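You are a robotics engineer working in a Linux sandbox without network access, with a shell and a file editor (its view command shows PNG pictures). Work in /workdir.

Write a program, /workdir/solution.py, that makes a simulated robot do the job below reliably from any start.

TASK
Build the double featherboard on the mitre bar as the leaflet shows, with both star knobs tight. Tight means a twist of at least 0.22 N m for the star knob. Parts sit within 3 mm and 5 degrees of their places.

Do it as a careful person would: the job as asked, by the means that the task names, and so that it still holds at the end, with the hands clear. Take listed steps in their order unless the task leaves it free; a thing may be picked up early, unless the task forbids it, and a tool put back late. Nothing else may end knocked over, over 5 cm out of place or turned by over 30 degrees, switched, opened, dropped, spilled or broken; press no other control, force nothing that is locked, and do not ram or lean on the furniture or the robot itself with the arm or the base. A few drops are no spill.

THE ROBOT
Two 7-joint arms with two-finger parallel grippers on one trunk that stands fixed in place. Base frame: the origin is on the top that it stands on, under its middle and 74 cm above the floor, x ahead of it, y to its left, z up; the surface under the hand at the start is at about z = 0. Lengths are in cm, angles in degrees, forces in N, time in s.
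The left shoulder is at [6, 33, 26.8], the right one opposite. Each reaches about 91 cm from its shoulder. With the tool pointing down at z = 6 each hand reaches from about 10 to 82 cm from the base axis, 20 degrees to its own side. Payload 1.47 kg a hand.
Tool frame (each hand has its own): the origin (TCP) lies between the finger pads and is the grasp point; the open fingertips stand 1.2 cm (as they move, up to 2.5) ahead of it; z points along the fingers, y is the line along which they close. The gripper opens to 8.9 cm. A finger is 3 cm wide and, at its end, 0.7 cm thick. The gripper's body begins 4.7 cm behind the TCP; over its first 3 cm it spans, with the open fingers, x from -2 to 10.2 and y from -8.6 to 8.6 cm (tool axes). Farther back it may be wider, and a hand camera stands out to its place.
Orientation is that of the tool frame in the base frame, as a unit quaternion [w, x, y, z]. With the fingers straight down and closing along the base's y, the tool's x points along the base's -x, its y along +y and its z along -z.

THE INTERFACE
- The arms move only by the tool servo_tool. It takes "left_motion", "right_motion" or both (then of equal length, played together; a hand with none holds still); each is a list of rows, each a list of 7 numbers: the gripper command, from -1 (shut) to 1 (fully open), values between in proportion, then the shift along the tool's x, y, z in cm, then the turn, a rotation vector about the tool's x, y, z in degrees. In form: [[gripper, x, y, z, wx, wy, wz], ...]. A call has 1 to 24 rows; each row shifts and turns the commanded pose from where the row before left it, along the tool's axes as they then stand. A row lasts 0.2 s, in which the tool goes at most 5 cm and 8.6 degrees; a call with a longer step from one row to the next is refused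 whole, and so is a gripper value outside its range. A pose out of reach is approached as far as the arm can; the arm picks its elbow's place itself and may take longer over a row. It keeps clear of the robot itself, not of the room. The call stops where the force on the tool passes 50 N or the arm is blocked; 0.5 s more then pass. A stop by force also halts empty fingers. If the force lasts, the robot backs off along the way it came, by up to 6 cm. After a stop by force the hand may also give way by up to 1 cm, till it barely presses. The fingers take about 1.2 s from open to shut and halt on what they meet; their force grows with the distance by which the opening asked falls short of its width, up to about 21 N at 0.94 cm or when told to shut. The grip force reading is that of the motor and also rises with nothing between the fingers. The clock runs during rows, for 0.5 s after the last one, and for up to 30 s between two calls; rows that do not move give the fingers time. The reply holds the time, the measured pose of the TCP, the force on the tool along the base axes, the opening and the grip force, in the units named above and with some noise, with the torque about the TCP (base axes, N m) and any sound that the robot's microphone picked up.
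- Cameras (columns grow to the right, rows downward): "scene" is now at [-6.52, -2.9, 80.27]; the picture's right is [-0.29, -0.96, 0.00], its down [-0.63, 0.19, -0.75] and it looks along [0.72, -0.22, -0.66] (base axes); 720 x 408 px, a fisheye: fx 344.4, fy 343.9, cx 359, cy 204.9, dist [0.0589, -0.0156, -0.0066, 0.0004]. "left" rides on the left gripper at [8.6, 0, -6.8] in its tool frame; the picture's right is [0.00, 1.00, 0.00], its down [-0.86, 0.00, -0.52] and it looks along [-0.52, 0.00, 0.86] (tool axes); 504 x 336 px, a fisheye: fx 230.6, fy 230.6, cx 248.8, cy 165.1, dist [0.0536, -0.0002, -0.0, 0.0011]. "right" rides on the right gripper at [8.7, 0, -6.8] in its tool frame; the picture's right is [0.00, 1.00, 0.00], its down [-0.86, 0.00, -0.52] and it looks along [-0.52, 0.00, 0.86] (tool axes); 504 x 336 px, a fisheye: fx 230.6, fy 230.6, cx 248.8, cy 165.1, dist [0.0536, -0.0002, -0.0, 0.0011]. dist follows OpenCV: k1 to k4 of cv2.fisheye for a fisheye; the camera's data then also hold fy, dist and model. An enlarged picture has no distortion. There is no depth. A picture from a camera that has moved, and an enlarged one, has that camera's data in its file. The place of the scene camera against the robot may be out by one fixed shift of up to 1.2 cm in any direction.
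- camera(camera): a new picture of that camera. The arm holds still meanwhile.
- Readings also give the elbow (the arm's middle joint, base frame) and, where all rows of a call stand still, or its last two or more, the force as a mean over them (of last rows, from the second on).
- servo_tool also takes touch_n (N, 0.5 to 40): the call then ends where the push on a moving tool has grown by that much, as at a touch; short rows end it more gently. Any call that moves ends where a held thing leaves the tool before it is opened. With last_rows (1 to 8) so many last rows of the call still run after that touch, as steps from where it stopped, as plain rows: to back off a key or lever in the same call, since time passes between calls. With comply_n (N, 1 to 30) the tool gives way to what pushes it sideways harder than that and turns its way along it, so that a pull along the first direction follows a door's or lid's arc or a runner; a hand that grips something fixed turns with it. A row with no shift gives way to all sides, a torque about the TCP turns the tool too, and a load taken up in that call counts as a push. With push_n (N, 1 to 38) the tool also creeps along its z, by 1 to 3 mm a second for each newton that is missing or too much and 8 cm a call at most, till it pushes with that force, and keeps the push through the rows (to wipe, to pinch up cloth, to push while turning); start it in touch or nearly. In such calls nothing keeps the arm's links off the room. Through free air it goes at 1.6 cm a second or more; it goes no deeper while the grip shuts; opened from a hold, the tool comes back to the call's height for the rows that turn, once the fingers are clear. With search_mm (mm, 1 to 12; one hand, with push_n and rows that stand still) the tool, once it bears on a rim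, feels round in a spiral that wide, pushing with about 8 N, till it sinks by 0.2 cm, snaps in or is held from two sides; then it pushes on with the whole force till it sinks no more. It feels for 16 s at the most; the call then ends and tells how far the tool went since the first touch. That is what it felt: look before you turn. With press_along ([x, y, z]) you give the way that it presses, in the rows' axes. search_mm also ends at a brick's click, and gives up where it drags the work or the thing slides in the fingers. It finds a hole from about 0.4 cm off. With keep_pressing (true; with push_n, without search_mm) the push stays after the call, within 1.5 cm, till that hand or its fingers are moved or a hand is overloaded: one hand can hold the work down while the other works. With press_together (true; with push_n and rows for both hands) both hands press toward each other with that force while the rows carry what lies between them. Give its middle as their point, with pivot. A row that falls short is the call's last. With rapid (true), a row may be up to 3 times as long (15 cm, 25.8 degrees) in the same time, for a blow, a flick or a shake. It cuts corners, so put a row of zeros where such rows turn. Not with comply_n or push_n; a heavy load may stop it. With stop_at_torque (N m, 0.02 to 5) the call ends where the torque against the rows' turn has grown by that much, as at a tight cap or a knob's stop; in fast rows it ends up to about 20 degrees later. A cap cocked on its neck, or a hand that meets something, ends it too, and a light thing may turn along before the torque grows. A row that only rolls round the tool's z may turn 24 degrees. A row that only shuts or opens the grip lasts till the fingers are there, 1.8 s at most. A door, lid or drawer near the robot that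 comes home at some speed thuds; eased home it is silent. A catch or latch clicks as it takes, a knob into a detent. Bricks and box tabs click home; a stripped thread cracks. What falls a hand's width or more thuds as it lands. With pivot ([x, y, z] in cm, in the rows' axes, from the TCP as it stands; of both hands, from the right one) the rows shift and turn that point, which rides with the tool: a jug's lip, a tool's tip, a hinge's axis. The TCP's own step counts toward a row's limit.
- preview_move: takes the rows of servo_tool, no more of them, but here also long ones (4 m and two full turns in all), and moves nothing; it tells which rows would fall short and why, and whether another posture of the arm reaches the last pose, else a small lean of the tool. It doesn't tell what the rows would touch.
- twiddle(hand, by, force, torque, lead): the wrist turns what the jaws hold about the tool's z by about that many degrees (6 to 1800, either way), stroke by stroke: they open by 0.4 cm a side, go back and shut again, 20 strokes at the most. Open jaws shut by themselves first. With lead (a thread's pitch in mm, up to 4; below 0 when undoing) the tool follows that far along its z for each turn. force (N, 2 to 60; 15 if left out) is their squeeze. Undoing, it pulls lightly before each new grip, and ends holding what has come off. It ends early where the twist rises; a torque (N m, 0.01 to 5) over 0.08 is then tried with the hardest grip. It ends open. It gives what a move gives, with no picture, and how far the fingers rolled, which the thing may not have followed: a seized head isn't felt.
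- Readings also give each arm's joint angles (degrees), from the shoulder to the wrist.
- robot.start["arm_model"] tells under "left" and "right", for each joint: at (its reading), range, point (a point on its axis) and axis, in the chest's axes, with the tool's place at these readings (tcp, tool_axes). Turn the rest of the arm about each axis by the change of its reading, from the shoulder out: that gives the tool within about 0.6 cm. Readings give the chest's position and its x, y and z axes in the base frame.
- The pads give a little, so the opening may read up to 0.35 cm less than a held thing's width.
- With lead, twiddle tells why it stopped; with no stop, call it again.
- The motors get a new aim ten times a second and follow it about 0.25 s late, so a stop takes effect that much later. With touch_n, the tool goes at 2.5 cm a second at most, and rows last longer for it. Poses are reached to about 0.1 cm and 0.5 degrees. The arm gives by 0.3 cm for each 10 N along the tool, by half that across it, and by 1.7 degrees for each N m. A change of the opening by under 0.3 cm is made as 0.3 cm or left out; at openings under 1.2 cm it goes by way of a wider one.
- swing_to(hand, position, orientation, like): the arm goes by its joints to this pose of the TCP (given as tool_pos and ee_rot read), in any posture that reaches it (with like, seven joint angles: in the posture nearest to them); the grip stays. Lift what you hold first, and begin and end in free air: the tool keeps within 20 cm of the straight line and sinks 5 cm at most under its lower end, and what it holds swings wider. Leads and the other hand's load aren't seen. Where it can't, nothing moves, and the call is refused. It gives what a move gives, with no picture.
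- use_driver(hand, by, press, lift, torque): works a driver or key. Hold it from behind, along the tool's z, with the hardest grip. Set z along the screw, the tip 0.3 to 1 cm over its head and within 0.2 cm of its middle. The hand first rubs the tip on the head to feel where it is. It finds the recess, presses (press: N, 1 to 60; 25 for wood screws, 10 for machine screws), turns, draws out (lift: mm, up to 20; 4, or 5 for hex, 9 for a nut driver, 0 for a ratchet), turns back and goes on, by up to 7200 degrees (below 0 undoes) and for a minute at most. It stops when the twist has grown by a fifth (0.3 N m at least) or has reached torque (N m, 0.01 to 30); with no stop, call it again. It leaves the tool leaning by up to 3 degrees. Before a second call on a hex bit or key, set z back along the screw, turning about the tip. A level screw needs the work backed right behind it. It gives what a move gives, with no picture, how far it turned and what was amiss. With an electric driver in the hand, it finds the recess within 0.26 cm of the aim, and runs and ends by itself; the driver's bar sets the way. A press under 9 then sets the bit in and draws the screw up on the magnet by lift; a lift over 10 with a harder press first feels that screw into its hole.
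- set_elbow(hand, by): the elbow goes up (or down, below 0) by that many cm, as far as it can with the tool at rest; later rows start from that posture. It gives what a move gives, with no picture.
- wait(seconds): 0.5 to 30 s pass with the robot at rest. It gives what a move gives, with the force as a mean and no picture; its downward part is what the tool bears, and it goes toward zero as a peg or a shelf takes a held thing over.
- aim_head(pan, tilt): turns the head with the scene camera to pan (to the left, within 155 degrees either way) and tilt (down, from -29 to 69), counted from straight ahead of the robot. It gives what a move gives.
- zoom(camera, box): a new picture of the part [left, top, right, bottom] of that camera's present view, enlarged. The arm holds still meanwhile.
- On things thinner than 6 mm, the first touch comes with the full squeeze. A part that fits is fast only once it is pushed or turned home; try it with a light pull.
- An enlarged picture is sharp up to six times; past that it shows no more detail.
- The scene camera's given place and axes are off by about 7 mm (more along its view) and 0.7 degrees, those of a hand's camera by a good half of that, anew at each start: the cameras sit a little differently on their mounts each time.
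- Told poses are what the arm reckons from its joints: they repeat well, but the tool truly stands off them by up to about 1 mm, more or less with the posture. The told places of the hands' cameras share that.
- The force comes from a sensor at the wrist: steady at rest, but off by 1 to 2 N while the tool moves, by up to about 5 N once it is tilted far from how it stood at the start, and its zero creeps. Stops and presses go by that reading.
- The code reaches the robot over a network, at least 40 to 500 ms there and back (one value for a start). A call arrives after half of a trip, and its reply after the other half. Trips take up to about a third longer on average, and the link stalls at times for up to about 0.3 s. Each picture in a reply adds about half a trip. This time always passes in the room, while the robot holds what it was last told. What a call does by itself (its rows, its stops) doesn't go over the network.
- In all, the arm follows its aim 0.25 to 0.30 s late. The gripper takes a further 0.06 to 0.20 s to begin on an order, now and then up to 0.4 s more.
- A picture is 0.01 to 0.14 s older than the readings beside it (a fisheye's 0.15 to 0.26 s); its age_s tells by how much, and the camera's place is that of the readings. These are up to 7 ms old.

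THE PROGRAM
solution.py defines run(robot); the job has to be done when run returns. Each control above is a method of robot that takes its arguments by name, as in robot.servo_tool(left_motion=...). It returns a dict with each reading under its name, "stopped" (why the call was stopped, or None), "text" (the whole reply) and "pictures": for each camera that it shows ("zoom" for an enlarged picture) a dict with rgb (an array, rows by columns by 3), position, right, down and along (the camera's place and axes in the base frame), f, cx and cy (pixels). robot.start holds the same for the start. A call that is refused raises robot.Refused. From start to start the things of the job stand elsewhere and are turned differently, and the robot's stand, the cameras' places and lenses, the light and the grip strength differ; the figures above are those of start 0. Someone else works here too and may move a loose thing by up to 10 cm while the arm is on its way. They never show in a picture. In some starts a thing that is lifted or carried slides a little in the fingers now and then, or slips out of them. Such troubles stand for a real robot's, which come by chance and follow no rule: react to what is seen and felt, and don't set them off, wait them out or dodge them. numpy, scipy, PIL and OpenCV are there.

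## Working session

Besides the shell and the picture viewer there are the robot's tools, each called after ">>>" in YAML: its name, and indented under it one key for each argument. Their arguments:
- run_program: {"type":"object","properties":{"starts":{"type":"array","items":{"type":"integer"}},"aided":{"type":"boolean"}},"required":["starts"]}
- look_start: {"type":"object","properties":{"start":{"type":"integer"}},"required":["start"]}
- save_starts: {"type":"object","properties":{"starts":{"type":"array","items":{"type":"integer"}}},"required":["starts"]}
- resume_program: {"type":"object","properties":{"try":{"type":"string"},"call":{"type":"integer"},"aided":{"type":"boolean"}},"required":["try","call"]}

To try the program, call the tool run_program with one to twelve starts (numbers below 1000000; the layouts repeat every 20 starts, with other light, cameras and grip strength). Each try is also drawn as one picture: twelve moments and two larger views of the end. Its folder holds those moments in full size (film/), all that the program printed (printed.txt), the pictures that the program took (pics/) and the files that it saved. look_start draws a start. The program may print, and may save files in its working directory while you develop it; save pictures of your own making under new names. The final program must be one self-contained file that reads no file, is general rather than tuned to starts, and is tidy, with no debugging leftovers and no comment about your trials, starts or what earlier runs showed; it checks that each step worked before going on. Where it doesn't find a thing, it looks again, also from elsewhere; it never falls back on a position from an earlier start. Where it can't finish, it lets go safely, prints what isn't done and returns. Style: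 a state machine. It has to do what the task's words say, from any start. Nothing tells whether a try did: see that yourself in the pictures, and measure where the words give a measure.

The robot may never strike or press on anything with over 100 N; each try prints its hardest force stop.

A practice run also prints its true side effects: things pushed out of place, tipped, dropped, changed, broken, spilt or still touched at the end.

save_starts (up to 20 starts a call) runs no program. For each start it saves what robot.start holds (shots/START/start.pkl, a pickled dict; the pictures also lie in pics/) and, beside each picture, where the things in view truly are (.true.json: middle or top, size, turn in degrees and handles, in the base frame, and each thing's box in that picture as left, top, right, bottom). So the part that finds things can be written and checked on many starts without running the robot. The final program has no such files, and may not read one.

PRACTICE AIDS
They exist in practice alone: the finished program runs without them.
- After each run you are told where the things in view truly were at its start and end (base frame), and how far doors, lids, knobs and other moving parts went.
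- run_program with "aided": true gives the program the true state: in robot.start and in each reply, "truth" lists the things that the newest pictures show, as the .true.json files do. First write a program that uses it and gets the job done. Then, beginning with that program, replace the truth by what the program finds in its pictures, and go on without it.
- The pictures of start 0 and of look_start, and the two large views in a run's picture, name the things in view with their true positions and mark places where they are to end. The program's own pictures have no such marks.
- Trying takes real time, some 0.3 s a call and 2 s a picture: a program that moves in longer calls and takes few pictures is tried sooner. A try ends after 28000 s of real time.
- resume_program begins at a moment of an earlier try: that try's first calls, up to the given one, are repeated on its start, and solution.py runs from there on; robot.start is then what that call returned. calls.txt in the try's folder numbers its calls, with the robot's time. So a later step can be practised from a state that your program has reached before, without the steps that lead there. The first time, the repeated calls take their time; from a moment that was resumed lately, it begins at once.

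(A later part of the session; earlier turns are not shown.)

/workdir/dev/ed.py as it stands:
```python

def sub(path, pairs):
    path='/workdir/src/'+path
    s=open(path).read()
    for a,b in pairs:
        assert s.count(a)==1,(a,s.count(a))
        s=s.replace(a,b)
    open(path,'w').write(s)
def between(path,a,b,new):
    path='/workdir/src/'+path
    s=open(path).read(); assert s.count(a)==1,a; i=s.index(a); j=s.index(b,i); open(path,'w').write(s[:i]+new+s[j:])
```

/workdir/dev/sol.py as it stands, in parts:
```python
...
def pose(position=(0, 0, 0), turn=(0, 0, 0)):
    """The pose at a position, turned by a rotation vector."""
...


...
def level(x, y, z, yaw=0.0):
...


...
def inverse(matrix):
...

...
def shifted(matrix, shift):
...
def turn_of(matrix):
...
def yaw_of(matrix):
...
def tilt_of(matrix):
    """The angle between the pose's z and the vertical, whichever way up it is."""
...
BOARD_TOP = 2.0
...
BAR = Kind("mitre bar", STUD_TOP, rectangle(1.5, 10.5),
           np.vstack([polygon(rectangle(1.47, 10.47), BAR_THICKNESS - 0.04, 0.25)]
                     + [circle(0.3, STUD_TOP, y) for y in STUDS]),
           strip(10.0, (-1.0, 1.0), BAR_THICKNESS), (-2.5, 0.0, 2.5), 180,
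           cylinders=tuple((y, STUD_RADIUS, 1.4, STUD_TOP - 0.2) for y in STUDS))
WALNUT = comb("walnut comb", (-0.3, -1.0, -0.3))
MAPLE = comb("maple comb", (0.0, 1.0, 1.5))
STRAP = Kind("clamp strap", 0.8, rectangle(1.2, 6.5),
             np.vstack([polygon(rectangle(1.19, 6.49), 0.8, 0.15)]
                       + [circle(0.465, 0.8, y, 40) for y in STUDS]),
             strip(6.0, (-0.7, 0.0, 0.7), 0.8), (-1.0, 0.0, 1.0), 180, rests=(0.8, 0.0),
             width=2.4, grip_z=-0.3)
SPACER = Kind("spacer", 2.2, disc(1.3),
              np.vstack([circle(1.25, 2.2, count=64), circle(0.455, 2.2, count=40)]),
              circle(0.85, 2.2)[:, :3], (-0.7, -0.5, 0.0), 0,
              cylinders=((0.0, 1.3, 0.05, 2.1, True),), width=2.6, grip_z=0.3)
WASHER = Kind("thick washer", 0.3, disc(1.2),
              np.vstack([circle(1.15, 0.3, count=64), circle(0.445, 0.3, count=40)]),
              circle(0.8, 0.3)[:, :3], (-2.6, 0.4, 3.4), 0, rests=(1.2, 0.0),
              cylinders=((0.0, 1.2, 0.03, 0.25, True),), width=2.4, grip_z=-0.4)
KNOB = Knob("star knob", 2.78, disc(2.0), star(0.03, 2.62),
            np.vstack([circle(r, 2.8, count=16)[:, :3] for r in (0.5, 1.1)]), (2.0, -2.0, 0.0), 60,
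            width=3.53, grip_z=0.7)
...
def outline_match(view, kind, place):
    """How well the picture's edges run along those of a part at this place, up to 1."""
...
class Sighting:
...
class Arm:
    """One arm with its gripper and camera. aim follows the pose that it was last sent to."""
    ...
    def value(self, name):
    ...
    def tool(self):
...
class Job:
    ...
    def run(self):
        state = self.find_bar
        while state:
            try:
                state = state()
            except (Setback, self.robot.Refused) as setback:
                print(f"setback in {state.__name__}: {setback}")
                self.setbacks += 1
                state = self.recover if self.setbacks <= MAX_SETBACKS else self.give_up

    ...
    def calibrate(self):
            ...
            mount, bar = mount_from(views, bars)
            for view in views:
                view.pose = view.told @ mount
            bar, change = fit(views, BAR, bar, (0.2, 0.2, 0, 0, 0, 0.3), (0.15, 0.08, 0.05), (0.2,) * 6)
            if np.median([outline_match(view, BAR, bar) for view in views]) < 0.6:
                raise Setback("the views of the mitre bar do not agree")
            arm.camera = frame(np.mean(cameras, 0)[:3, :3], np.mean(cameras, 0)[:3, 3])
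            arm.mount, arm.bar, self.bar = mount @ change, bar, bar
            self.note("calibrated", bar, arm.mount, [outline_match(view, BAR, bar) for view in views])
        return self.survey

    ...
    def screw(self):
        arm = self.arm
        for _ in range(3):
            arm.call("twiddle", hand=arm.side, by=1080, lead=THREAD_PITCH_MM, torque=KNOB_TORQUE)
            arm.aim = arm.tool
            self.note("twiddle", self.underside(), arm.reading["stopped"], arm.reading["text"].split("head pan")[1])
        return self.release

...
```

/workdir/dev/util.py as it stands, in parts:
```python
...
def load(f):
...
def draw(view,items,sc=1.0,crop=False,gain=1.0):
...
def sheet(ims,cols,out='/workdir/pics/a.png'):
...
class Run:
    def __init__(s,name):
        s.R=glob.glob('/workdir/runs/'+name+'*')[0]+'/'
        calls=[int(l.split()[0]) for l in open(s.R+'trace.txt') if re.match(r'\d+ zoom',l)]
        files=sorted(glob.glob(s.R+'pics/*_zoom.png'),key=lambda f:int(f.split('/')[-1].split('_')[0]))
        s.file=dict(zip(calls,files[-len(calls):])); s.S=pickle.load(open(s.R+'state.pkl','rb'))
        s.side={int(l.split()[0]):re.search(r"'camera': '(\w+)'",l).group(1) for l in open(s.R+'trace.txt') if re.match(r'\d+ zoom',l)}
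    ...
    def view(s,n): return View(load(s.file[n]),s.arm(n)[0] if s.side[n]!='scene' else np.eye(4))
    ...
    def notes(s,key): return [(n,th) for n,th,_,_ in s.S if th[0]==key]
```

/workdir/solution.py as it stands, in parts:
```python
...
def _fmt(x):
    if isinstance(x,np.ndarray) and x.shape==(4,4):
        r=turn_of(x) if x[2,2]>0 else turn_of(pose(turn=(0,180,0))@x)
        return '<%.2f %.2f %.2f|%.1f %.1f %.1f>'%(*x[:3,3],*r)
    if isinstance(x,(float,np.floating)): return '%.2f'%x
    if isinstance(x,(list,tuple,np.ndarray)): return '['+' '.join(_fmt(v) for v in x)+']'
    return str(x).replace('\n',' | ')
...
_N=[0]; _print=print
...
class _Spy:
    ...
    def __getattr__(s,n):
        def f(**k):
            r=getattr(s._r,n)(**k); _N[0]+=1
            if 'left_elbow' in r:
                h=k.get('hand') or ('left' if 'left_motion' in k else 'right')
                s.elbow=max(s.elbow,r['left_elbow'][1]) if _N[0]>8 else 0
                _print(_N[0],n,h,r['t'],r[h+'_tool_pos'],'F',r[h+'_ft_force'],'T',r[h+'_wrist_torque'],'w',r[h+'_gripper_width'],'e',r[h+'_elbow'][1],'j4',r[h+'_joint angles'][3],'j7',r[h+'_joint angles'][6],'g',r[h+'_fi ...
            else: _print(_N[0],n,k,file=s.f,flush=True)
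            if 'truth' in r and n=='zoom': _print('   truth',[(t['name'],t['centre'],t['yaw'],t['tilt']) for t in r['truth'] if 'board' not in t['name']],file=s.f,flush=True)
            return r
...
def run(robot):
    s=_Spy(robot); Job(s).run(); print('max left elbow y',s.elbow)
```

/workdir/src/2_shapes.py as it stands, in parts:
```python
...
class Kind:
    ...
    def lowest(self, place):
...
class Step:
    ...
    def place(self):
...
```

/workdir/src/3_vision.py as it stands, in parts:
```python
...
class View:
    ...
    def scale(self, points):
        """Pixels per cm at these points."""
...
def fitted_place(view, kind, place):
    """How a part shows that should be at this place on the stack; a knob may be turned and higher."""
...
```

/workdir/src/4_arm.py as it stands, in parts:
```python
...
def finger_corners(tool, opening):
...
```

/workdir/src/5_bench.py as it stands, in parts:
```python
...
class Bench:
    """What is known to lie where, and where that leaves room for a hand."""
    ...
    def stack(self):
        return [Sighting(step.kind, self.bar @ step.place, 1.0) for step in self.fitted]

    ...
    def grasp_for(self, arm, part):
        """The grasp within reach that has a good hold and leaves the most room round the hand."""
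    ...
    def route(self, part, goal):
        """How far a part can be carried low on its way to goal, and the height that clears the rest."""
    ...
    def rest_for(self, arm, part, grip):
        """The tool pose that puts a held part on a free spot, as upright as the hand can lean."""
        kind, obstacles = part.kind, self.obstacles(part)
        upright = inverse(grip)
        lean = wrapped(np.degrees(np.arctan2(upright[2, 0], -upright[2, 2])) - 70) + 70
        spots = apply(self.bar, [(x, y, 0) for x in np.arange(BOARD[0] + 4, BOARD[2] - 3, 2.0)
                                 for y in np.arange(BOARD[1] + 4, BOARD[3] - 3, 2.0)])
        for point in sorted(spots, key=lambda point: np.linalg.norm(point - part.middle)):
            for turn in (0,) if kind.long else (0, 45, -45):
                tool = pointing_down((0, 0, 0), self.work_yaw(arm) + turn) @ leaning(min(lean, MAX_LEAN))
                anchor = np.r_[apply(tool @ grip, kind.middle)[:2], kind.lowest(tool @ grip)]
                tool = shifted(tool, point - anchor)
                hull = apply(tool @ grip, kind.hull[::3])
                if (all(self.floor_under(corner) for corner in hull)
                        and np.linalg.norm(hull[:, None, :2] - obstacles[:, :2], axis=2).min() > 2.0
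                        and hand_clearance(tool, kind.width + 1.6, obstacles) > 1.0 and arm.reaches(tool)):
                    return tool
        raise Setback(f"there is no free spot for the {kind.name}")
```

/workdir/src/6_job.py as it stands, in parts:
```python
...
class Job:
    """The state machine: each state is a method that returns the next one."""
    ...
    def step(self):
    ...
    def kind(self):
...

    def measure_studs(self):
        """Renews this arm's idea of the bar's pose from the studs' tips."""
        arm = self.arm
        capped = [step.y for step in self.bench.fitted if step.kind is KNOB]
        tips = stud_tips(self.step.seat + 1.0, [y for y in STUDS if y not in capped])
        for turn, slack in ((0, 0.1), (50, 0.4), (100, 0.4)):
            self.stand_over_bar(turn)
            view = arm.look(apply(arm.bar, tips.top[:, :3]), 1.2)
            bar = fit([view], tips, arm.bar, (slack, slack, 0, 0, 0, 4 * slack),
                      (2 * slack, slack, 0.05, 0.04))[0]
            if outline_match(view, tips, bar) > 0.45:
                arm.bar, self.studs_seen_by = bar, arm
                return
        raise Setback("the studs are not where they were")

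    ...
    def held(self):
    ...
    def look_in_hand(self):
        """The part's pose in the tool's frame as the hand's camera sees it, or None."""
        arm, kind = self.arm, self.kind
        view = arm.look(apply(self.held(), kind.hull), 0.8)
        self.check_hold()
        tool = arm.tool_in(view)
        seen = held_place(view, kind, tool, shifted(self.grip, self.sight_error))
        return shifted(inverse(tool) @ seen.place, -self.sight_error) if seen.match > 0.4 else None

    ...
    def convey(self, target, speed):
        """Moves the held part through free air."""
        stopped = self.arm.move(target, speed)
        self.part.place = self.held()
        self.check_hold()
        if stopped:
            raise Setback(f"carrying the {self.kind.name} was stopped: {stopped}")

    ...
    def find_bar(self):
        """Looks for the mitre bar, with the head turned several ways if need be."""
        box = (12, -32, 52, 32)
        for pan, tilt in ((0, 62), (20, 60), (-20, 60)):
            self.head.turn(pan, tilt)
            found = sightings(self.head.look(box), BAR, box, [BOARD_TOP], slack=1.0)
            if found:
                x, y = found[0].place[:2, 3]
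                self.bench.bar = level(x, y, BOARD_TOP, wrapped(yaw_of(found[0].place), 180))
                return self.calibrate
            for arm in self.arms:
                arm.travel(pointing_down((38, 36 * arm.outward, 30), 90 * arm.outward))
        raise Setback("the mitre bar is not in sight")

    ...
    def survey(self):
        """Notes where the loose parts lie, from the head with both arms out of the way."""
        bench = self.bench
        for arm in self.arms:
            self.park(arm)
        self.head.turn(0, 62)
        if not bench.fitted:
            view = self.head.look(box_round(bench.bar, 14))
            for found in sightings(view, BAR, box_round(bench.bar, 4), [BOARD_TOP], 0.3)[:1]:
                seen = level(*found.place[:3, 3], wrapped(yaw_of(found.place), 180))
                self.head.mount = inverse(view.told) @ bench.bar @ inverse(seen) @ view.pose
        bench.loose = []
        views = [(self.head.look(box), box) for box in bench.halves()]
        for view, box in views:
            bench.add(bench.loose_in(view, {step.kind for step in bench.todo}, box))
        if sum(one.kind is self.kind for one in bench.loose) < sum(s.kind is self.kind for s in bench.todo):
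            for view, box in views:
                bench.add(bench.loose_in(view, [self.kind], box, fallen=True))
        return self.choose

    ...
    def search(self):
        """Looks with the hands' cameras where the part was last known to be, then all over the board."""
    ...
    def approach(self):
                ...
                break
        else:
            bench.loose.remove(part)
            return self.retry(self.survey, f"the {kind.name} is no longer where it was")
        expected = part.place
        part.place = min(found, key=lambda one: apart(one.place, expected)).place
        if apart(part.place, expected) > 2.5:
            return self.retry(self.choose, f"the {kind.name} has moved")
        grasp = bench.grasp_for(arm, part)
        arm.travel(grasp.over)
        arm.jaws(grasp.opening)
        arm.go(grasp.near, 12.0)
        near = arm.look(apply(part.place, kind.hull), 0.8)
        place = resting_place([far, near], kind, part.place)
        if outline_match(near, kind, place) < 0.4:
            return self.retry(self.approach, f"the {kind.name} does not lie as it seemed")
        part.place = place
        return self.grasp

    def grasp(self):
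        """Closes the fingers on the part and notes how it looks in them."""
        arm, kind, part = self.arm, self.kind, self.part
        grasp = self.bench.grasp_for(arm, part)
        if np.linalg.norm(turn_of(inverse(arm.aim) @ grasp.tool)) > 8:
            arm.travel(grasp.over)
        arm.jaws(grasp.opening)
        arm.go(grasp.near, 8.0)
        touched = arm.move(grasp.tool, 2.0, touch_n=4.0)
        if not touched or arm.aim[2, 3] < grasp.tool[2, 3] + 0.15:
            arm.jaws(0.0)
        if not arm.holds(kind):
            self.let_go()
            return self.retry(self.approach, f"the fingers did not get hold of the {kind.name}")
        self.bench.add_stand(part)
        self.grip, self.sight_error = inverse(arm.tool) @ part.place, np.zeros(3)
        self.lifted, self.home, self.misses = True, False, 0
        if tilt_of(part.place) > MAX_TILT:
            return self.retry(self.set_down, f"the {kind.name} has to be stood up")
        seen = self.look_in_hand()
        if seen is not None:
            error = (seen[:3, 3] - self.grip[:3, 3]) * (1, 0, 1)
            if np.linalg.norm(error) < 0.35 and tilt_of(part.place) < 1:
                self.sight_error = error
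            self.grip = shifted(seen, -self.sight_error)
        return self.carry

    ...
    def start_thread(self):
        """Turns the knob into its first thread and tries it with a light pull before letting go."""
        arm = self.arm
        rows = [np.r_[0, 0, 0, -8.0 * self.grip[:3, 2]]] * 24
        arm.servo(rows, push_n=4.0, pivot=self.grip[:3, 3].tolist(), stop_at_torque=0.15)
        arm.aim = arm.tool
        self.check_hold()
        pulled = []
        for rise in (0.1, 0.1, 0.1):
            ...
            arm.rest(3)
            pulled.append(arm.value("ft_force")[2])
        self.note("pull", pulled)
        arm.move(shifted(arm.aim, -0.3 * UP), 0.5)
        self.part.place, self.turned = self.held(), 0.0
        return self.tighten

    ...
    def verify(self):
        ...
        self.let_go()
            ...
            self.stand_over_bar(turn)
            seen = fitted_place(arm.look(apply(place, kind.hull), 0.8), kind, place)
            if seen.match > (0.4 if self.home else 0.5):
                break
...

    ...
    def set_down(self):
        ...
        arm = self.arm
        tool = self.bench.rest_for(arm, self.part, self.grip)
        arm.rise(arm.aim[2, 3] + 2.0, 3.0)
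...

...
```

```bash
cd /workdir && cat > dev/tail.py <<'EOF'


# ======== DEV ONLY
import pickle as _pk, io as _io, zlib as _z, base64 as _b64, time as _time
def _fmt(x):
    if isinstance(x,np.ndarray) and x.shape==(4,4):
        r=turn_of(x) if x[2,2]>-0.3 else turn_of(pose(turn=(0,180,0))@x)
        return '<%.2f %.2f %.2f|%.1f %.1f %.1f>'%(*x[:3,3],*r)
    if isinstance(x,Sighting): return '%s%s m%.2f t%.2f'%(x.kind.name[:6],_fmt(x.place),x.match,x.tint)
    if isinstance(x,(float,np.floating)): return '%.2f'%x
    if isinstance(x,(list,tuple,np.ndarray)): return '['+' '.join(_fmt(v) for v in x)+']'
    return str(x).replace('\n',' | ')
_LOG=open('log.txt','w'); _STATE=[]; _N=[0]; _J=[None]; _print=print
def _note(*things):
    j=_J[0]
    _print('  #%d'%_N[0],*[_fmt(t) for t in things],file=_LOG,flush=True)
    _STATE.append((_N[0],[(t.kind.name,t.place,t.match) if isinstance(t,Sighting) else _fmt(t) if isinstance(t,list) else t for t in things],{a.side:(a.mount,a.camera,a.bar) for a in j.arms},j.arm and j.arm.side))
    _pk.dump(_STATE,open('state.pkl','wb'))
Job.note=lambda self,*t:_note(*t)
def print(*a,**k):
    _print('#%d'%_N[0],*a,file=_LOG,flush=True)
    if not str(a[0]).endswith('fitted'): _print(*[str(x)[:110] for x in a])
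_KINDS=[BAR,WALNUT,MAPLE,STRAP,SPACER,WASHER,KNOB]
class _Dump(_pk.Pickler):
    def persistent_id(s,o):
        if isinstance(o,Kind): return 'k%d'%_KINDS.index(o)
        if isinstance(o,_Spy): return 'robot'
        if isinstance(o,np.ndarray) and o.ndim==3 and o.shape[0]>100: return 'z%d,%d'%o.shape[:2]
    def reducer_override(s,o):
        if isinstance(o,type) and o.__name__ in ('Job','Arm','Head','Bench','View','Step','Sighting'): return (_cls,(o.__name__,))
        return NotImplemented
def _enc(o):
    if isinstance(o,Kind): return ('@k',_KINDS.index(o))
    if isinstance(o,_Spy): return ('@r',)
    if isinstance(o,np.ndarray): return ('@z',o.shape) if o.size>20000 else ('@a',o.tolist())
    if isinstance(o,(np.floating,np.integer)): return o.item()
    if isinstance(o,dict): return ('@d',[(_enc(k),_enc(v)) for k,v in o.items() if k not in('truth','image','smooth','field')])
    if isinstance(o,(list,tuple)): return [_enc(v) for v in o]
    if isinstance(o,Arm) and _enc.seen.get(id(o)): return ('@arm',o.side)
    if type(o).__name__ in ('Job','Arm','Head','Bench','View','Step','Sighting'):
        _enc.seen[id(o)]=1; return ('@o',type(o).__name__,_enc(o.__dict__))
    return o
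def _dec(o,robot,arms):
    if isinstance(o,list): return [_dec(v,robot,arms) for v in o]
    if not isinstance(o,tuple): return o
    if o[0]=='@k': return _KINDS[o[1]]
    if o[0]=='@r': return robot
    if o[0]=='@z': return np.zeros(o[1],np.uint8)
    if o[0]=='@a': return np.array(o[1])
    if o[0]=='@d': return {_dec(k,robot,arms):_dec(v,robot,arms) for k,v in o[1]}
    if o[0]=='@arm': return arms[o[1]]
    x=object.__new__(globals()[o[1]]); x.__dict__.update(_dec(o[2],robot,arms))
    if o[1]=='Arm': arms[x.side]=x
    return x
def _wrap(owner,name,after):
    f=getattr(owner,name) if owner else globals()[name]
    def g(*a,**k):
        r=f(*a,**k); after(r,*a,**k); return r
    g.__name__=name
    if owner: setattr(owner,name,g)
    else: globals()[name]=g
_wrap(Bench,'loose_in',lambda r,*a,**k:_note('loose',k or '',r))
_wrap(Bench,'grasp_for',lambda r,*a:_note('grasp_for',r.tool,r.opening) if tilt_of(r.tool)<178 else None)
_wrap(Bench,'rest_for',lambda r,*a:_note('rest_for',r))
_wrap(None,'resting_place',lambda r,v,kind,g:_note('resting',r,[outline_match(x,kind,r) for x in v]))
_wrap(None,'fitted_place',lambda r,v,kind,p:_note('verify',inverse(p)@r.place,r.match,'absent:',[_fp(v,s.kind,_J[0].arm.bar@s.place).match for s in _J[0].bench.todo[1:2]]))
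_fp=lambda v,k,p,f=fitted_place.__closure__:[c.cell_contents for c in f if getattr(c.cell_contents,'__name__','')=='fitted_place'][0](v,k,p)
_wrap(None,'held_place',lambda r,v,kind,tool,grip:_note('held',_J[0].grip,shifted(inverse(tool)@r.place,-_J[0].sight_error),r.match))
_wrap(Job,'measure_studs',lambda r,j:_note('studs',j.arm.bar))
_wrap(Job,'sink_to',lambda r,j,*a:_note('sunk',j.held()[2,3],'seat',BOARD_TOP+j.step.seat,r,j.arm.value('ft_force')))
_wrap(Job,'calibrate',lambda r,j:_note('calibrated',j.arm.bar,j.arm.mount))
_wrap(Job,'tighten',lambda r,j:_note('tight',j.turned))
def _state(name):
    f=getattr(Job,name)
    def g(self):
        if name=='choose':
            _enc.seen={}; _pk.dump(_enc(self),open('job_%d.pkl'%_N[0],'wb'))
        _print('#%d'%_N[0],'>',name,self.bench.todo and self.kind.name if name=='choose' else '',file=_LOG,flush=True)
        hook=_FAULTS.get(name)
        return (hook and hook(self)) or f(self)
    g.__name__=name; setattr(Job,name,g)
for _n in 'find_bar survey choose search approach grasp carry enter miss lower start_thread tighten verify set_down recover finish give_up'.split(): _state(_n)
class _Spy:
    def __init__(s,r): s._r=r; s.start=r.start; s.Refused=r.Refused; s.elbow=0; s.f=open('trace.txt','w')
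    def __getattr__(s,n):
        def f(**k):
            r=getattr(s._r,n)(**k); _N[0]+=1
            if 'left_elbow' in r:
                h=k.get('hand') or ('left' if 'left_motion' in k else 'right')
                s.elbow=max(s.elbow,r['left_elbow'][1]) if _N[0]>8 else 0
                _print(_N[0],n,h,r['t'],r[h+'_tool_pos'],'F',r[h+'_ft_force'],'T',r[h+'_wrist_torque'],'w',r[h+'_gripper_width'],'e',r[h+'_elbow'][1],'j4',r[h+'_joint angles'][3],'j7',r[h+'_joint angles'][6],'g',r[h+'_finger_force'],(r['stopped'] or '')[:160],[l[:200] for l in r['text'].split('\n') if not l.startswith(('t:','left_','right_','chest','head pan','stopped')) and 'joints allow' not in l] or '',file=s.f,flush=True)
            else: _print(_N[0],n,k,file=s.f,flush=True)
            if 'truth' in r and n=='zoom': _print('   truth',[(t['name'],t['centre'],t['yaw'],t['tilt']) for t in r['truth'] if 'board' not in t['name']],file=s.f,flush=True)
            return r
        return f
_FAULTS={}; _RESUME=None
def run(robot):
    s=_Spy(robot)
    if _RESUME:
        _N[0]=_RESUME[0]; j=_dec(_pk.loads(_z.decompress(_b64.b64decode(_RESUME[1]))),s,{}); j.find_bar=j.choose
        j.bench.__dict__.update({k:v for k,v in Bench().__dict__.items() if k not in j.bench.__dict__})
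    else: j=Job(s)
    _J[0]=j; j.run(); print('max left elbow y',s.elbow)
EOF
python3 - <<'EOF'
s=open('/workdir/dev/tail.py').read()
i=s.index('class _Dump'); j=s.index('def _enc'); open('/workdir/dev/tail.py','w').write(s[:i]+s[j:])
EOF
cat > dev/build.sh <<'EOF'
#!/bin/bash
# build.sh            -> clean solution.py
# build.sh dev [run/job_N.pkl|-] [faults.py] -> with logging tail, resume state and faults
cd /workdir; cat src/[0-9]_*.py > solution.py; cp solution.py dev/sol.py
[ -n "$1" ] && cat dev/tail.py >> solution.py
if [ -n "$2" ] && [ "$2" != "-" ]; then python3 -c "
import sys,zlib,base64,re
print('_RESUME=(%s,%r)'%(re.search(r'job_(\d+)',sys.argv[1]).group(1),base64.b64encode(zlib.compress(open(sys.argv[1],'rb').read())).decode()))" "$2" >> solution.py; fi
[ -n "$3" ] && cat "$3" >> solution.py
python3 -m py_compile solution.py && python3 -m pyflakes dev/sol.py 2>/dev/null; true
EOF
cd dev && python3 - <<'EOF'
from ed import *
sub('6_job.py',[("self.lifted, self.home, self.misses = True, False, 0","self.lifted, self.home, self.misses, self.turned = True, False, 0, 0.0"),("self.part.place, self.turned = self.held(), 0.0","self.part.place = self.held()")])
EOF
cd .. && dev/build.sh dev
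cat > dev/t_plan.py <<'EOF'
from util import *
import time,types
s=pickle.load(open(sorted(glob.glob('/workdir/shots/*/start.pkl'))[0],'rb'))
robot=types.SimpleNamespace(start=s)
L,R=Arm(robot,'left'),Arm(robot,'right')
for y0 in (-13,7):
  b=Bench(); b.bar=level(28.5,y0,2,0)
  b.loose=[Sighting(k,level(x,y0+y,z,w),1) for k,x,y,z,w in [(WALNUT,40.5,24.3,2,4),(MAPLE,40.5,-24.8,2,-3),(STRAP,40.5,0,2.8,0),(SPACER,31.5,20,2,0),(SPACER,31.5,26,2,0),(WASHER,25,20,3.2,0),(WASHER,25,26,3.2,0),(KNOB,29.5,-20,2,10),(KNOB,29.5,-27.5,2,20),(WASHER,24,16,2,0)]]
  for k,x,y,tilt,yaw in [(SPACER,36,14,90,30),(KNOB,24,-14,90,100),(KNOB,36,-14,180,10),(KNOB,24,-33,61.5,200),(WASHER,24,32,25,70)]:
    t=level(0,0,0,yaw)@pose(turn=(0,tilt,0)); b.loose.append(Sighting(k,shifted(t,(x,y0+y,2-k.lowest(t))),1))
  for p in b.loose:
    arm=L if p.place[1,3]>y0+5 else R
    t=time.time()
    try:
        g=b.grasp_for(arm,p); grip=inverse(g.tool)@p.place
        out=(g.tool[:3,3].round(2),round(yaw_of(g.tool)),'lean',round(np.degrees(np.arcsin(g.tool[2,0]))),round(g.opening,1),grip[:3,3].round(2),b.route(p,b.bar@pose((0,4.5,0))) if tilt_of(p.place)<35 else '')
        t1=time.time()-t
        r=b.rest_for(arm,p,grip); out+=('rest',r[:3,3].round(1),round(yaw_of(r)),round(tilt_of(r@grip)),'tips',finger_corners(r,p.kind.width)[:,2].min().round(2))
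    except Setback as e: out=(e,); t1=0
    print(p.kind.name[:6],round(tilt_of(p.place)),*out,'%.1f %.1f'%(t1,time.time()-t))
EOF
cd dev && python3 t_plan.py
```

```text
walnut 0 [41.7  11.38  4.27] 94 lean 0 7.2 [0.   1.2  2.27] (array([-3.789, -6.253,  0.   ]), 11.73) rest [42.5 12.   4.3] 90 0 tips 2.15 0.2 0.3
maple  0 [ 41.7  -37.86   4.27] -93 lean 0 7.2 [ 0.   -1.2   2.27] (array([-1.895,  4.626,  0.   ]), 11.73) rest [ 42.5 -38.    4.3] -90 0 tips 2.15 0.1 0.2
clamp  0 [ 40.5  -13.     4.97] -90 lean 0 4.0 [0.   0.   2.17] (array([-0.632,  0.237,  0.   ]), 11.73) rest [ 40.5 -14.    4.2] -90 0 tips 1.7 0.2 0.3
spacer 0 [31.5   7.    4.76] 90 lean 0 4.2 [0.   0.   2.76] (array([-1.737, -8.974,  0.   ]), 11.73) rest [30.5  6.   4.8] 135 0 tips 2.3 0.6 0.8
spacer 0 [31.5  13.    4.76] 90 lean 0 4.2 [0.   0.   2.76] (array([ -2.053, -14.711,   0.   ]), 11.73) rest [30.5 12.   4.8] 135 0 tips 2.3 0.6 0.8
thick  0 [25.    7.    5.27] 90 lean 0 4.0 [0.   0.   2.07] (array([ 2.026, -8.974,  0.   ]), 11.73) rest [24.5  8.   4.1] 90 0 tips 1.6 0.7 0.8
thick  0 [25.   13.    5.27] 90 lean 0 4.0 [0.   0.   2.07] (array([  2.395, -14.711,   0.   ]), 11.73) rest [24.5 12.   4.1] 90 0 tips 1.6 0.8 0.9
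star k 0 [ 29.5 -33.    5.1] -80 lean 0 5.1 [-0.   0.   3.1] (array([-0.053,  1.289,  0.   ]), 11.73) rest [ 28.5 -34.    5.1] -90 0 tips 2.7 0.2 0.4
star k 0 [ 29.5 -40.5   5.1] -70 lean 0 5.1 [0.  0.  3.1] (array([-0.263,  8.421,  0.   ]), 11.73) rest [ 28.5 -40.    5.1] -90 0 tips 2.7 0.2 0.3
thick  0 [24.    3.    4.52] 90 lean 0 4.0 [-0.    0.    2.52] (array([ 2.132, -5.447,  0.   ]), 11.73) rest [24.5  2.   4.5] 90 0 tips 2.05 0.6 0.8
spacer 90 there is no free spot for the spacer 0.0 2.9
star k 90 [ 23.56 -24.5    5.16] -80 lean -20 5.1 [-1.91  0.    2.18]  rest [ 32.5 -47.2   4.8] -90 8 tips 2.39 0.1 7.2
star k 180 [ 35.8  -25.87   4.82] -80 lean -20 5.1 [-1.06  0.    0.43]  rest [ 37.4 -26.9   5.5] -45 98 tips 3.01 0.2 0.3
star k 61 [ 22.57 -46.52   5.32] 20 lean 10 5.1 [-1.92 -0.    2.15]  rest [ 22.5 -47.2   4.9] -90 9 tips 2.41 0.2 0.3
thick  25 [24.09 19.03  4.99] 75 lean 25 4.0 [-1.   -0.01  2.29] (array([  3.316, -20.263,   0.   ]), 11.73) rest [24.5 19.   4.3] 90 0 tips 1.82 0.7 0.8
walnut 0 [41.7  31.38  4.27] 94 lean 0 7.2 [-0.    1.2   2.27] (array([-3.789, -6.253,  0.   ]), 11.73) rest [42.5 32.   4.3] 90 0 tips 2.15 0.2 0.3
maple  0 [ 41.7  -17.86   4.27] -93 lean 0 7.2 [-0.   -1.2   2.27] (array([-1.895,  4.626,  0.   ]), 11.73) rest [ 42.5 -18.    4.3] -90 0 tips 2.15 0.2 0.3
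clamp  0 [40.5   7.    4.97] -90 lean 0 4.0 [0.   0.   2.17] (array([-0.632,  0.237,  0.   ]), 11.73) rest [40.5  6.   4.2] -90 0 tips 1.7 0.2 0.3
spacer 0 [31.5  27.    4.76] 90 lean 0 4.2 [0.   0.   2.76] (array([-1.737, -8.974,  0.   ]), 11.73) rest [30.5 26.   4.8] 135 0 tips 2.3 0.6 0.7
spacer 0 [31.5  33.    4.76] 90 lean 0 4.2 [0.   0.   2.76] (array([ -2.053, -14.711,   0.   ]), 11.73) rest [30.5 32.   4.8] 135 0 tips 2.3 0.4 0.5
thick  0 [25.11 26.59  5.23] 105 lean -10 4.0 [-0.07  0.    2.08] (array([ 2.026, -8.974,  0.   ]), 11.73) rest [28.8 37.7  4. ] 135 0 tips 1.34 1.3 1.7
thick  0 [25.21 33.37  5.23] 60 lean 10 4.0 [ 0.07 -0.    2.08] (array([  2.395, -14.711,   0.   ]), 11.73) rest [30.5 38.4  4. ] 90 0 tips 1.34 1.8 2.5
star k 0 [ 29.5 -13.    5.1] -80 lean 0 5.1 [0.  0.  3.1] (array([-0.053,  1.289,  0.   ]), 11.73) rest [ 28.5 -14.    5.1] -90 0 tips 2.7 0.2 0.4
star k 0 [ 29.5 -20.5   5.1] -70 lean 0 5.1 [0.  0.  3.1] (array([-0.263,  8.421,  0.   ]), 11.73) rest [ 28.5 -20.    5.1] -90 0 tips 2.7 0.2 0.3
thick  0 [24.   23.46  4.74] 90 lean -10 4.0 [0.93 0.   2.62] (array([ 2.132, -5.447,  0.   ]), 11.73) rest [24.5 22.5  4.7] 90 0 tips 2.05 1.8 1.9
spacer 90 there is no free spot for the spacer 0.0 3.5
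star k 90 [23.56 -4.5   5.16] -80 lean -20 5.1 [-1.91 -0.    2.18]  rest [46.5 -5.2  4.8] -90 8 tips 2.39 0.1 7.5
star k 180 [35.8  -5.87  4.82] -80 lean -20 5.1 [-1.06  0.    0.43]  rest [37.4 -6.9  5.5] -45 98 tips 3.01 0.1 0.3
star k 61 [ 22.87 -26.41   5.35] 20 lean 20 5.1 [-1.97  0.    1.91]  rest [ 23.4 -26.9   5. ] -45 19 tips 2.52 0.3 0.4
thick  25 [24.09 39.03  4.99] 75 lean 25 4.0 [-1.   -0.01  2.29] (array([  3.316, -20.263,   0.   ]), 11.73) rest [27.2 39.3  4.3] 135 0 tips 1.82 0.6 1.1
```

```bash
cd /workdir/dev && python3 - <<'EOF'
from ed import *
sub('5_bench.py',[("(0, 45, -45):","(0, 45, -45, 90, -90):"),("obstacles) > 1.0 and arm.reaches","obstacles) > 0.8 and arm.reaches")])
EOF
cd .. && dev/build.sh dev
```

```text
(no output)
```

>>> run_program:
  starts: [0]
  aided: true

```text
start 0: the program ran to its end; ended at 900 s after 404 calls; force stops 0; side effects: none; picture: runs/013_start0/film.png
truly, at the start (base frame, cm): walnut comb middle [41.7, 26.3, 2.8], turned -86.0 degrees; maple comb middle [41.7, -22.8, 2.8], turned -93.0 degrees; clamp strap middle [40.5, 2.0, 3.2], turned -90.0 degrees; spacer middle [31.5, 22.0, 3.1], turned -90.0 degrees; thick washer middle [25.0, 22.0, 3.3], turned -90.0 degrees; spacer middle [31.5, 28.0, 3.1], turned -90.0 degrees; thick washer middle [25.0, 28.0, 3.3], turned -90.0 degrees; star knob middle [29.5, -18.0, 3.4], turned -90.0 degrees; star knob middle [29.5, -25.5, 3.4], turned -90.0 degrees; mitre bar middle [28.5, 2.0, 6.1], turned -90.0 degrees; featherboard kit board middle [34.5, 2.0, 1.8], turned -90.0 degrees; featherboard leaflet middle [63.6, 7.9, 13.3], turned -88.0 degrees
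truly, at the end (base frame, cm): walnut comb middle [29.7, 1.1, 3.7], turned -89.0 degrees; maple comb middle [29.6, 1.1, 7.5], turned -89.0 degrees; clamp strap middle [28.5, 1.9, 8.7], turned -89.0 degrees; spacer middle [28.5, -2.5, 5.6], turned -90.0 degrees; thick washer middle [28.5, -2.6, 9.2], turned -90.0 degrees; spacer middle [28.4, 6.5, 5.6], turned -89.0 degrees; thick washer middle [28.4, 6.4, 9.2], turned -108.0 degrees; star knob middle [28.4, 6.4, 10.8], turned 107.0 degrees; star knob middle [28.6, -2.6, 10.8], turned 103.0 degrees; mitre bar middle [28.5, 1.9, 6.1], turned -89.0 degrees; featherboard kit board middle [34.5, 2.0, 1.8], turned -90.0 degrees; featherboard leaflet middle [63.6, 7.9, 13.3], turned -88.0 degrees
the maple comb slipped in the fingers or out of them
the featherboard is built
max left elbow y 32.71
```

```bash
cd /workdir && grep -v "> \(approach\|grasp\|carry\|enter\|lower\|verify\)" runs/013_start0/log.txt | cut -c1-200 | tail -95; n=$(grep "> start_thread" runs/013_start0/log.txt | head -1 | tr -dc 0-9); grep -v truth runs/013_start0/trace.txt | awk -v n=$n '$1>=n-1 && $1<=n+18' | cut -c1-330
```

```text
  #125 held <0.00 0.02 2.70|0.1 -0.1 -90.2> <-0.06 0.05 2.71|-0.5 0.3 -90.2> 0.89
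  #132 held <0.00 0.05 2.70|-0.5 0.3 -90.2> <-0.04 0.04 2.73|-0.4 0.2 -90.2> 0.89
  #134 sunk 9.33 seat 4.53 False [0.10 -0.50 0.10]
  #135 sunk 4.95 seat 4.53 False [0.20 -0.30 0.00]
  #136 sunk 4.54 seat 4.53 True [0.10 -0.20 0.60]
  #143 verify <-0.01 0.05 0.00|0.0 0.0 -0.0> 0.67 absent: [0.04]
#143 spacer fitted
  #144 studs <28.44 1.91 2.00|0.0 0.0 0.1>
#144 > choose maple comb
  #150 studs <28.39 2.01 2.00|0.0 0.0 0.1>
  #154 loose  [maple <40.37 -21.98 1.90|0.0 0.0 -2.9> m0.99 t1.30]
  #158 resting <40.38 -21.97 2.00|0.0 0.0 -2.9> [0.98 0.96]
  #162 held <0.01 -1.17 2.27|-0.0 0.1 90.1> <-0.11 -1.23 2.33|0.3 -0.0 90.2> 0.96
#164 the maple comb slipped in the fingers or out of them
#164 > recover 
  #174 verify <-0.00 0.01 0.00|0.0 0.0 0.4> 0.25 absent: [0.19]
#174 > survey 
  #180 loose  [maple <40.31 -22.05 1.99|0.0 0.0 -2.7> m0.95 t1.50 clamp <40.79 1.94 2.02|0.0 0.0 0.1> m0.93 t1.28 star k<29.40 -18.08 1.97|0.0 0.0 0.2> m0.84 t1.41 star k<29.41 -25.61 1.97|0.0 0.0 -0.
  #180 loose  [clamp <40.80 2.06 2.02|0.0 0.0 0.0> m0.90 t1.29 thick <25.38 22.35 2.01|0.0 0.0 0.0> m0.86 t1.03 thick <25.37 28.48 2.01|0.0 0.0 0.0> m0.83 t0.90]
#180 > choose maple comb
  #184 studs <28.37 2.01 2.00|0.0 0.0 0.1>
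  #188 loose  [maple <40.30 -21.96 1.90|0.0 0.0 -2.7> m0.99 t1.30]
  #192 resting <40.32 -21.97 2.00|0.0 0.0 -2.7> [0.98 0.96]
  #196 held <0.06 -1.20 2.25|-0.0 0.1 90.1> <-0.06 -1.24 2.31|0.2 -0.1 90.2> 0.97
  #203 held <0.06 -1.24 2.25|0.2 -0.1 90.2> <0.05 -1.24 2.81|1.0 0.5 90.2> 0.91
  #205 sunk 9.44 seat 6.73 False [0.00 0.20 -0.70]
  #206 sunk 7.15 seat 6.73 False [0.20 0.80 -0.90]
  #207 sunk 6.72 seat 6.73 True [0.20 0.00 0.20]
  #214 verify <-0.04 -0.05 -0.04|0.0 0.0 -0.0> 0.86 absent: [0.13]
#214 maple comb fitted
  #215 studs <28.38 2.01 2.00|0.0 0.0 0.1>
#215 > choose clamp strap
  #219 loose  [clamp <40.38 2.03 2.78|0.0 0.0 -0.0> m0.97 t1.01]
  #224 resting <40.38 2.04 2.80|0.0 0.0 0.0> [0.96 0.95]
  #228 held <-0.06 0.02 2.13|-0.0 -0.0 89.8> <-0.12 -0.03 2.16|0.5 0.2 90.3> 0.91
  #233 held <-0.06 -0.03 2.13|0.5 0.2 90.3> <-0.06 -0.02 2.13|0.6 0.0 90.3> 0.86
  #235 sunk 9.43 seat 8.33 False [-0.20 0.30 -0.60]
  #236 sunk 9.11 seat 8.33 False [0.00 0.30 -0.60]
  #237 sunk 8.68 seat 8.33 True [-0.10 0.20 0.40]
  #242 verify <-0.08 -0.01 -0.03|0.0 0.0 0.1> 0.82 absent: [0.22]
#242 clamp strap fitted
  #243 studs <28.36 1.98 2.00|0.0 0.0 0.2>
#243 > choose thick washer
  #249 studs <28.41 1.89 2.00|0.0 0.0 0.1>
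  #253 loose  [thick <24.90 21.93 3.08|0.0 0.0 0.0> m0.96 t1.37]
  #258 resting <24.91 21.91 3.20|0.0 0.0 -0.0> [0.96 0.74]
  #262 held <-0.01 0.01 2.05|-0.0 0.1 -90.2> <-0.15 0.05 2.11|-0.2 0.5 -90.2> 0.93
  #269 held <-0.01 0.05 2.05|-0.2 0.5 -90.2> <-0.02 0.05 2.06|-0.1 0.3 -90.2> 0.90
  #271 sunk 9.42 seat 9.13 False [0.10 -0.60 0.20]
  #272 sunk 9.36 seat 9.13 True [0.10 -0.50 0.20]
  #279 verify <-0.00 0.02 -0.07|0.0 0.0 0.0> 0.84 absent: [0.00]
#279 thick washer fitted
  #280 studs <28.41 1.90 2.00|0.0 0.0 0.1>
#280 > choose thick washer
  #280 grasp_for <25.15 28.09 4.74|5.2 9.1 -59.9> 4.00
  #284 loose  [thick <24.93 27.92 3.09|0.0 0.0 0.0> m0.97 t1.36]
  #284 grasp_for <25.04 27.50 5.12|-9.2 -7.0 -104.8> 4.00
  #289 resting <24.91 27.89 3.20|0.0 0.0 0.0> [0.95 0.81]
  #289 grasp_for <25.02 27.47 5.23|-9.2 -7.0 -104.8> 4.00
  #293 held <-0.14 0.05 2.09|-9.1 7.2 -104.8> <-0.39 0.05 2.26|-8.3 6.9 -104.9> 0.92
  #300 held <-0.14 0.05 2.09|-8.3 6.9 -104.9> <-0.11 0.05 2.07|-8.5 7.2 -104.8> 0.84
  #302 sunk 9.67 seat 9.13 True [-0.20 -0.50 -0.10]
  #303 sunk 9.66 seat 9.13 True [-0.10 -0.40 0.20]
  #310 verify <-0.09 0.05 -0.03|0.0 0.0 0.0> 0.72 absent: [0.00]
#310 thick washer fitted
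  #311 studs <28.39 1.91 2.00|0.0 0.0 0.1>
#311 > choose star knob
  #317 studs <28.37 1.98 2.00|0.0 0.0 0.1>
  #321 loose  [star k<29.39 -17.98 1.98|0.0 0.0 0.1> m0.96 t1.00]
  #325 resting <29.39 -17.98 2.00|0.0 0.0 0.2> [0.96 0.53]
  #329 held <0.02 -0.02 3.07|0.0 0.1 90.0> <-0.08 -0.02 3.03|-0.6 -0.3 89.7> 0.76
  #336 held <0.02 -0.02 3.07|-0.6 -0.3 89.7> <-0.01 -0.02 3.10|0.0 -0.3 89.7> 0.79
  #338 sunk 10.06 seat 9.43 True [0.80 0.90 0.40]
#338 > start_thread 
  #345 pull [2.20 -0.20 -3.40]
#346 > tighten 
  #351 tight 1749.00
  #359 verify <-0.03 -0.06 0.12|0.0 0.0 16.5> 0.90 absent: [0.00]
#359 star knob fitted
  #360 studs <28.44 1.94 2.00|0.0 0.0 0.2>
#360 > choose star knob
  #364 loose  [star k<29.41 -25.47 1.99|0.0 0.0 0.1> m0.95 t1.05]
  #368 resting <29.40 -25.47 2.00|0.0 0.0 -0.0> [0.95 0.48]
  #372 held <-0.04 -0.03 3.07|-0.4 -0.1 89.9> <-0.13 -0.03 3.05|0.9 0.7 90.2> 0.84
  #379 held <-0.04 -0.03 3.07|0.9 0.7 90.2> <-0.06 -0.02 3.08|0.9 0.4 90.2> 0.86
  #381 sunk 10.06 seat 9.43 True [0.50 0.60 -0.10]
#381 > start_thread 
  #388 pull [-0.10 0.00 -3.30]
#389 > tighten 
  #394 tight 1763.00
  #402 verify <-0.01 0.02 0.01|0.0 0.0 18.1> 0.40 absent: []
#402 star knob fitted
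#402 > finish 
#404 the featherboard is built
#404 max left elbow y 32.71
337 servo_tool right 534.4 [28.44, 6.51, 14.33] F [0.3, 0.1, -0.4] T [0.0, 0.06, -0.01] w 3.53 e -21.48 j4 126.6 j7 -50.1 g 20.6  
338 servo_tool right 537.4 [28.45, 6.49, 13.15] F [0.8, 0.9, 0.4] T [-0.06, 0.11, 0.0] w 3.53 e -20.89 j4 127.0 j7 -51.2 g 20.3 stopped in row 12 (right hand): the force on the tool changed by as much as was asked; the commanded pose now lies on the row's line, as far along as the tool g 
339 servo_tool right 543.0 [28.4, 6.46, 13.06] F [0.8, -0.3, 4.3] T [-0.06, 0.06, 0.05] w 3.53 e -13.2 j4 123.9 j7 120.8 g 21.1  
340 servo_tool right 543.9 [28.38, 6.46, 13.06] F [2.4, 0.3, 2.2] T [-0.05, 0.03, 0.0] w 3.53 e -13.22 j4 124.0 j7 121.0 g 21.4  
341 servo_tool right 545.2 [28.37, 6.46, 13.06] F [2.4, 0.4, 2.2] T [-0.04, 0.02, 0.01] w 3.53 e -13.22 j4 124.0 j7 121.0 g 21.2  
342 servo_tool right 546.1 [28.39, 6.46, 13.06] F [1.9, 0.7, 0.1] T [-0.02, 0.05, -0.01] w 3.53 e -13.2 j4 123.9 j7 120.9 g 21.4  
343 servo_tool right 547.5 [28.39, 6.46, 13.06] F [1.5, 0.6, -0.2] T [-0.05, 0.07, 0.0] w 3.53 e -13.2 j4 123.9 j7 120.9 g 20.8  
344 servo_tool right 548.4 [28.35, 6.46, 13.07] F [2.1, 1.3, -3.1] T [0.0, 0.0, 0.01] w 3.53 e -13.3 j4 124.0 j7 121.0 g 21.0  
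345 servo_tool right 549.7 [28.36, 6.46, 13.07] F [2.0, 0.5, -3.4] T [-0.01, 0.01, 0.0] w 3.53 e -13.19 j4 124.0 j7 121.0 g 20.7  
346 servo_tool right 551.2 [28.36, 6.46, 13.06] F [2.4, -0.2, 1.8] T [-0.06, 0.03, 0.01] w 3.53 e -13.3 j4 124.0 j7 121.0 g 21.1  
347 servo_tool right 552.5 [28.37, 6.47, 12.9] F [0.5, 0.4, -0.2] T [-0.04, 0.1, 0.0] w 4.71 e -13.21 j4 123.9 j7 120.9 g 0.0  
348 servo_tool right 553.4 [28.36, 6.49, 13.01] F [0.5, 0.5, -0.2] T [-0.06, 0.09, 0.0] w 4.71 e -13.19 j4 123.6 j7 120.8 g 0.0  
349 servo_tool right 554.3 [28.37, 6.49, 13.01] F [0.5, 0.4, -0.2] T [-0.05, 0.1, 0.0] w 4.71 e -13.19 j4 123.6 j7 120.8 g 0.1  
350 twiddle right 620.8 [28.42, 6.45, 12.74] F [0.5, 0.4, -0.4] T [-0.04, 0.09, 0.0] w 5.21 e -14.6 j4 124.7 j7 104.6 g 0.1  ['fingers rolled: 880.0', 'strokes: 6']
351 twiddle right 693.1 [28.51, 6.38, 12.4] F [0.3, 0.7, -0.2] T [-0.09, 0.06, 0.0] w 5.21 e -18.19 j4 126.7 j7 42.8 g 0.1 the twist at the wrist rose to the torque asked for ['fingers rolled: 869.0', 'strokes: 7']
352 servo_tool right 694.0 [28.51, 6.38, 12.4] F [0.3, 0.8, -0.2] T [-0.09, 0.06, 0.01] w 5.21 e -18.19 j4 126.7 j7 42.8 g 0.0  
353 servo_tool right 695.3 [28.51, 6.37, 15.98] F [0.1, 0.5, -0.4] T [-0.07, 0.05, 0.0] w 5.21 e -19.61 j4 124.7 j7 44.8 g 0.0  
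354 servo_tool right 696.8 [28.53, 6.34, 16.05] F [0.3, 0.5, -0.2] T [-0.07, 0.06, 0.0] w 8.87 e -19.59 j4 124.7 j7 44.7 g 0.1  
355 servo_tool right 697.9 [28.47, 6.4, 20.05] F [0.3, 0.5, -0.2] T [-0.05, 0.09, 0.0] w 8.87 e -20.8 j4 121.4 j7 46.4 g 0.2  
356 swing_to right 700.6 [28.38, 1.97, 19.97] F [0.3, 0.5, -0.2] T [-0.04, 0.07, 0.0] w 8.87 e -29.89 j4 130.8 j7 -40.5 g 0.0  
```

View /workdir/runs/013_start0/film.png

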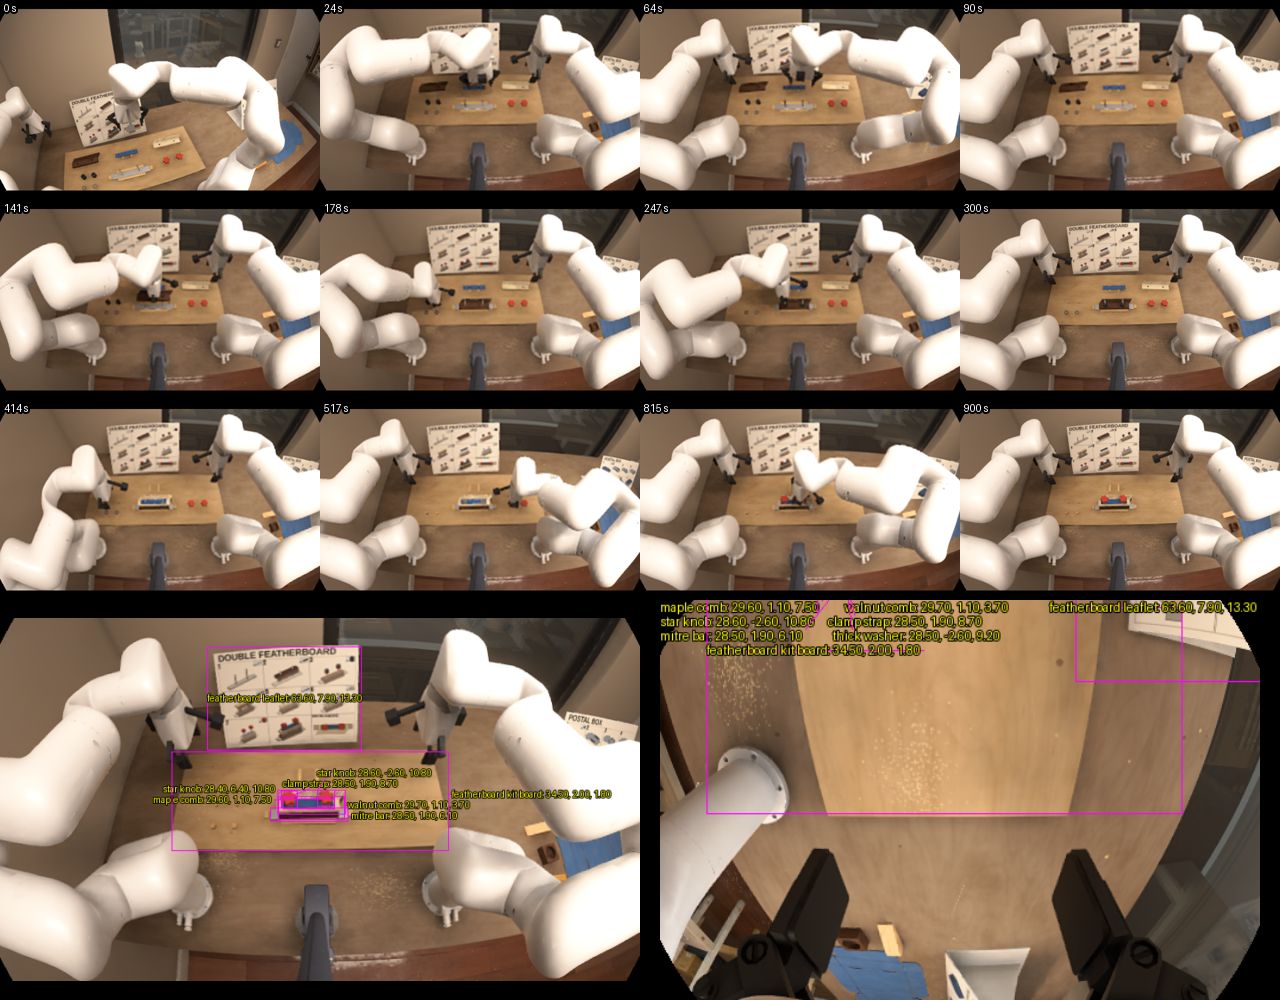

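```bash
cd /workdir
cd dev && cat > t_knobv.py <<'EOF'
from util import *
r=Run('013_start0')
ims=[]
for key,ns in (('resting',(325,368)),('verify',(359,402))):
    for n,th in r.notes(key):
        if n in ns:
            v=r.view(n)
            if key=='resting': p=th[1]
            else:
                p=r.arm(n)[2]@pose((0,4.5 if n==359 else -4.5,9.43))@th[1]
            print(n,outline_match(v,KNOB,p),v.scale(p[:3,3]))
            ims.append(draw(v,[(KNOB,p)]))
sheet(ims,2)
EOF
python3 t_knobv.py; ls -la --time-style=full-iso ../runs/013_start0/*.pkl | awk '{print $7,$9}' | sort | head -20
```

```text
325 0.533917514399228 80.26251945372242
368 0.4839273078667475 80.37560754236367
359 0.15439827025205427 82.6223502240564
402 0.03228637095347851 85.667961126831
13:01:42.463369488 ../runs/013_start0/job_47.pkl
13:02:26.240960539 ../runs/013_start0/job_82.pkl
13:02:58.297813638 ../runs/013_start0/job_113.pkl
13:03:32.347568589 ../runs/013_start0/job_144.pkl
13:04:13.771480350 ../runs/013_start0/job_180.pkl
13:04:55.557598819 ../runs/013_start0/job_215.pkl
13:05:26.438328918 ../runs/013_start0/job_243.pkl
13:06:02.293810191 ../runs/013_start0/job_280.pkl
13:06:48.129369389 ../runs/013_start0/job_311.pkl
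13:10:14.815229790 ../runs/013_start0/job_360.pkl
13:12:52.802213113 ../runs/013_start0/state.pkl
```

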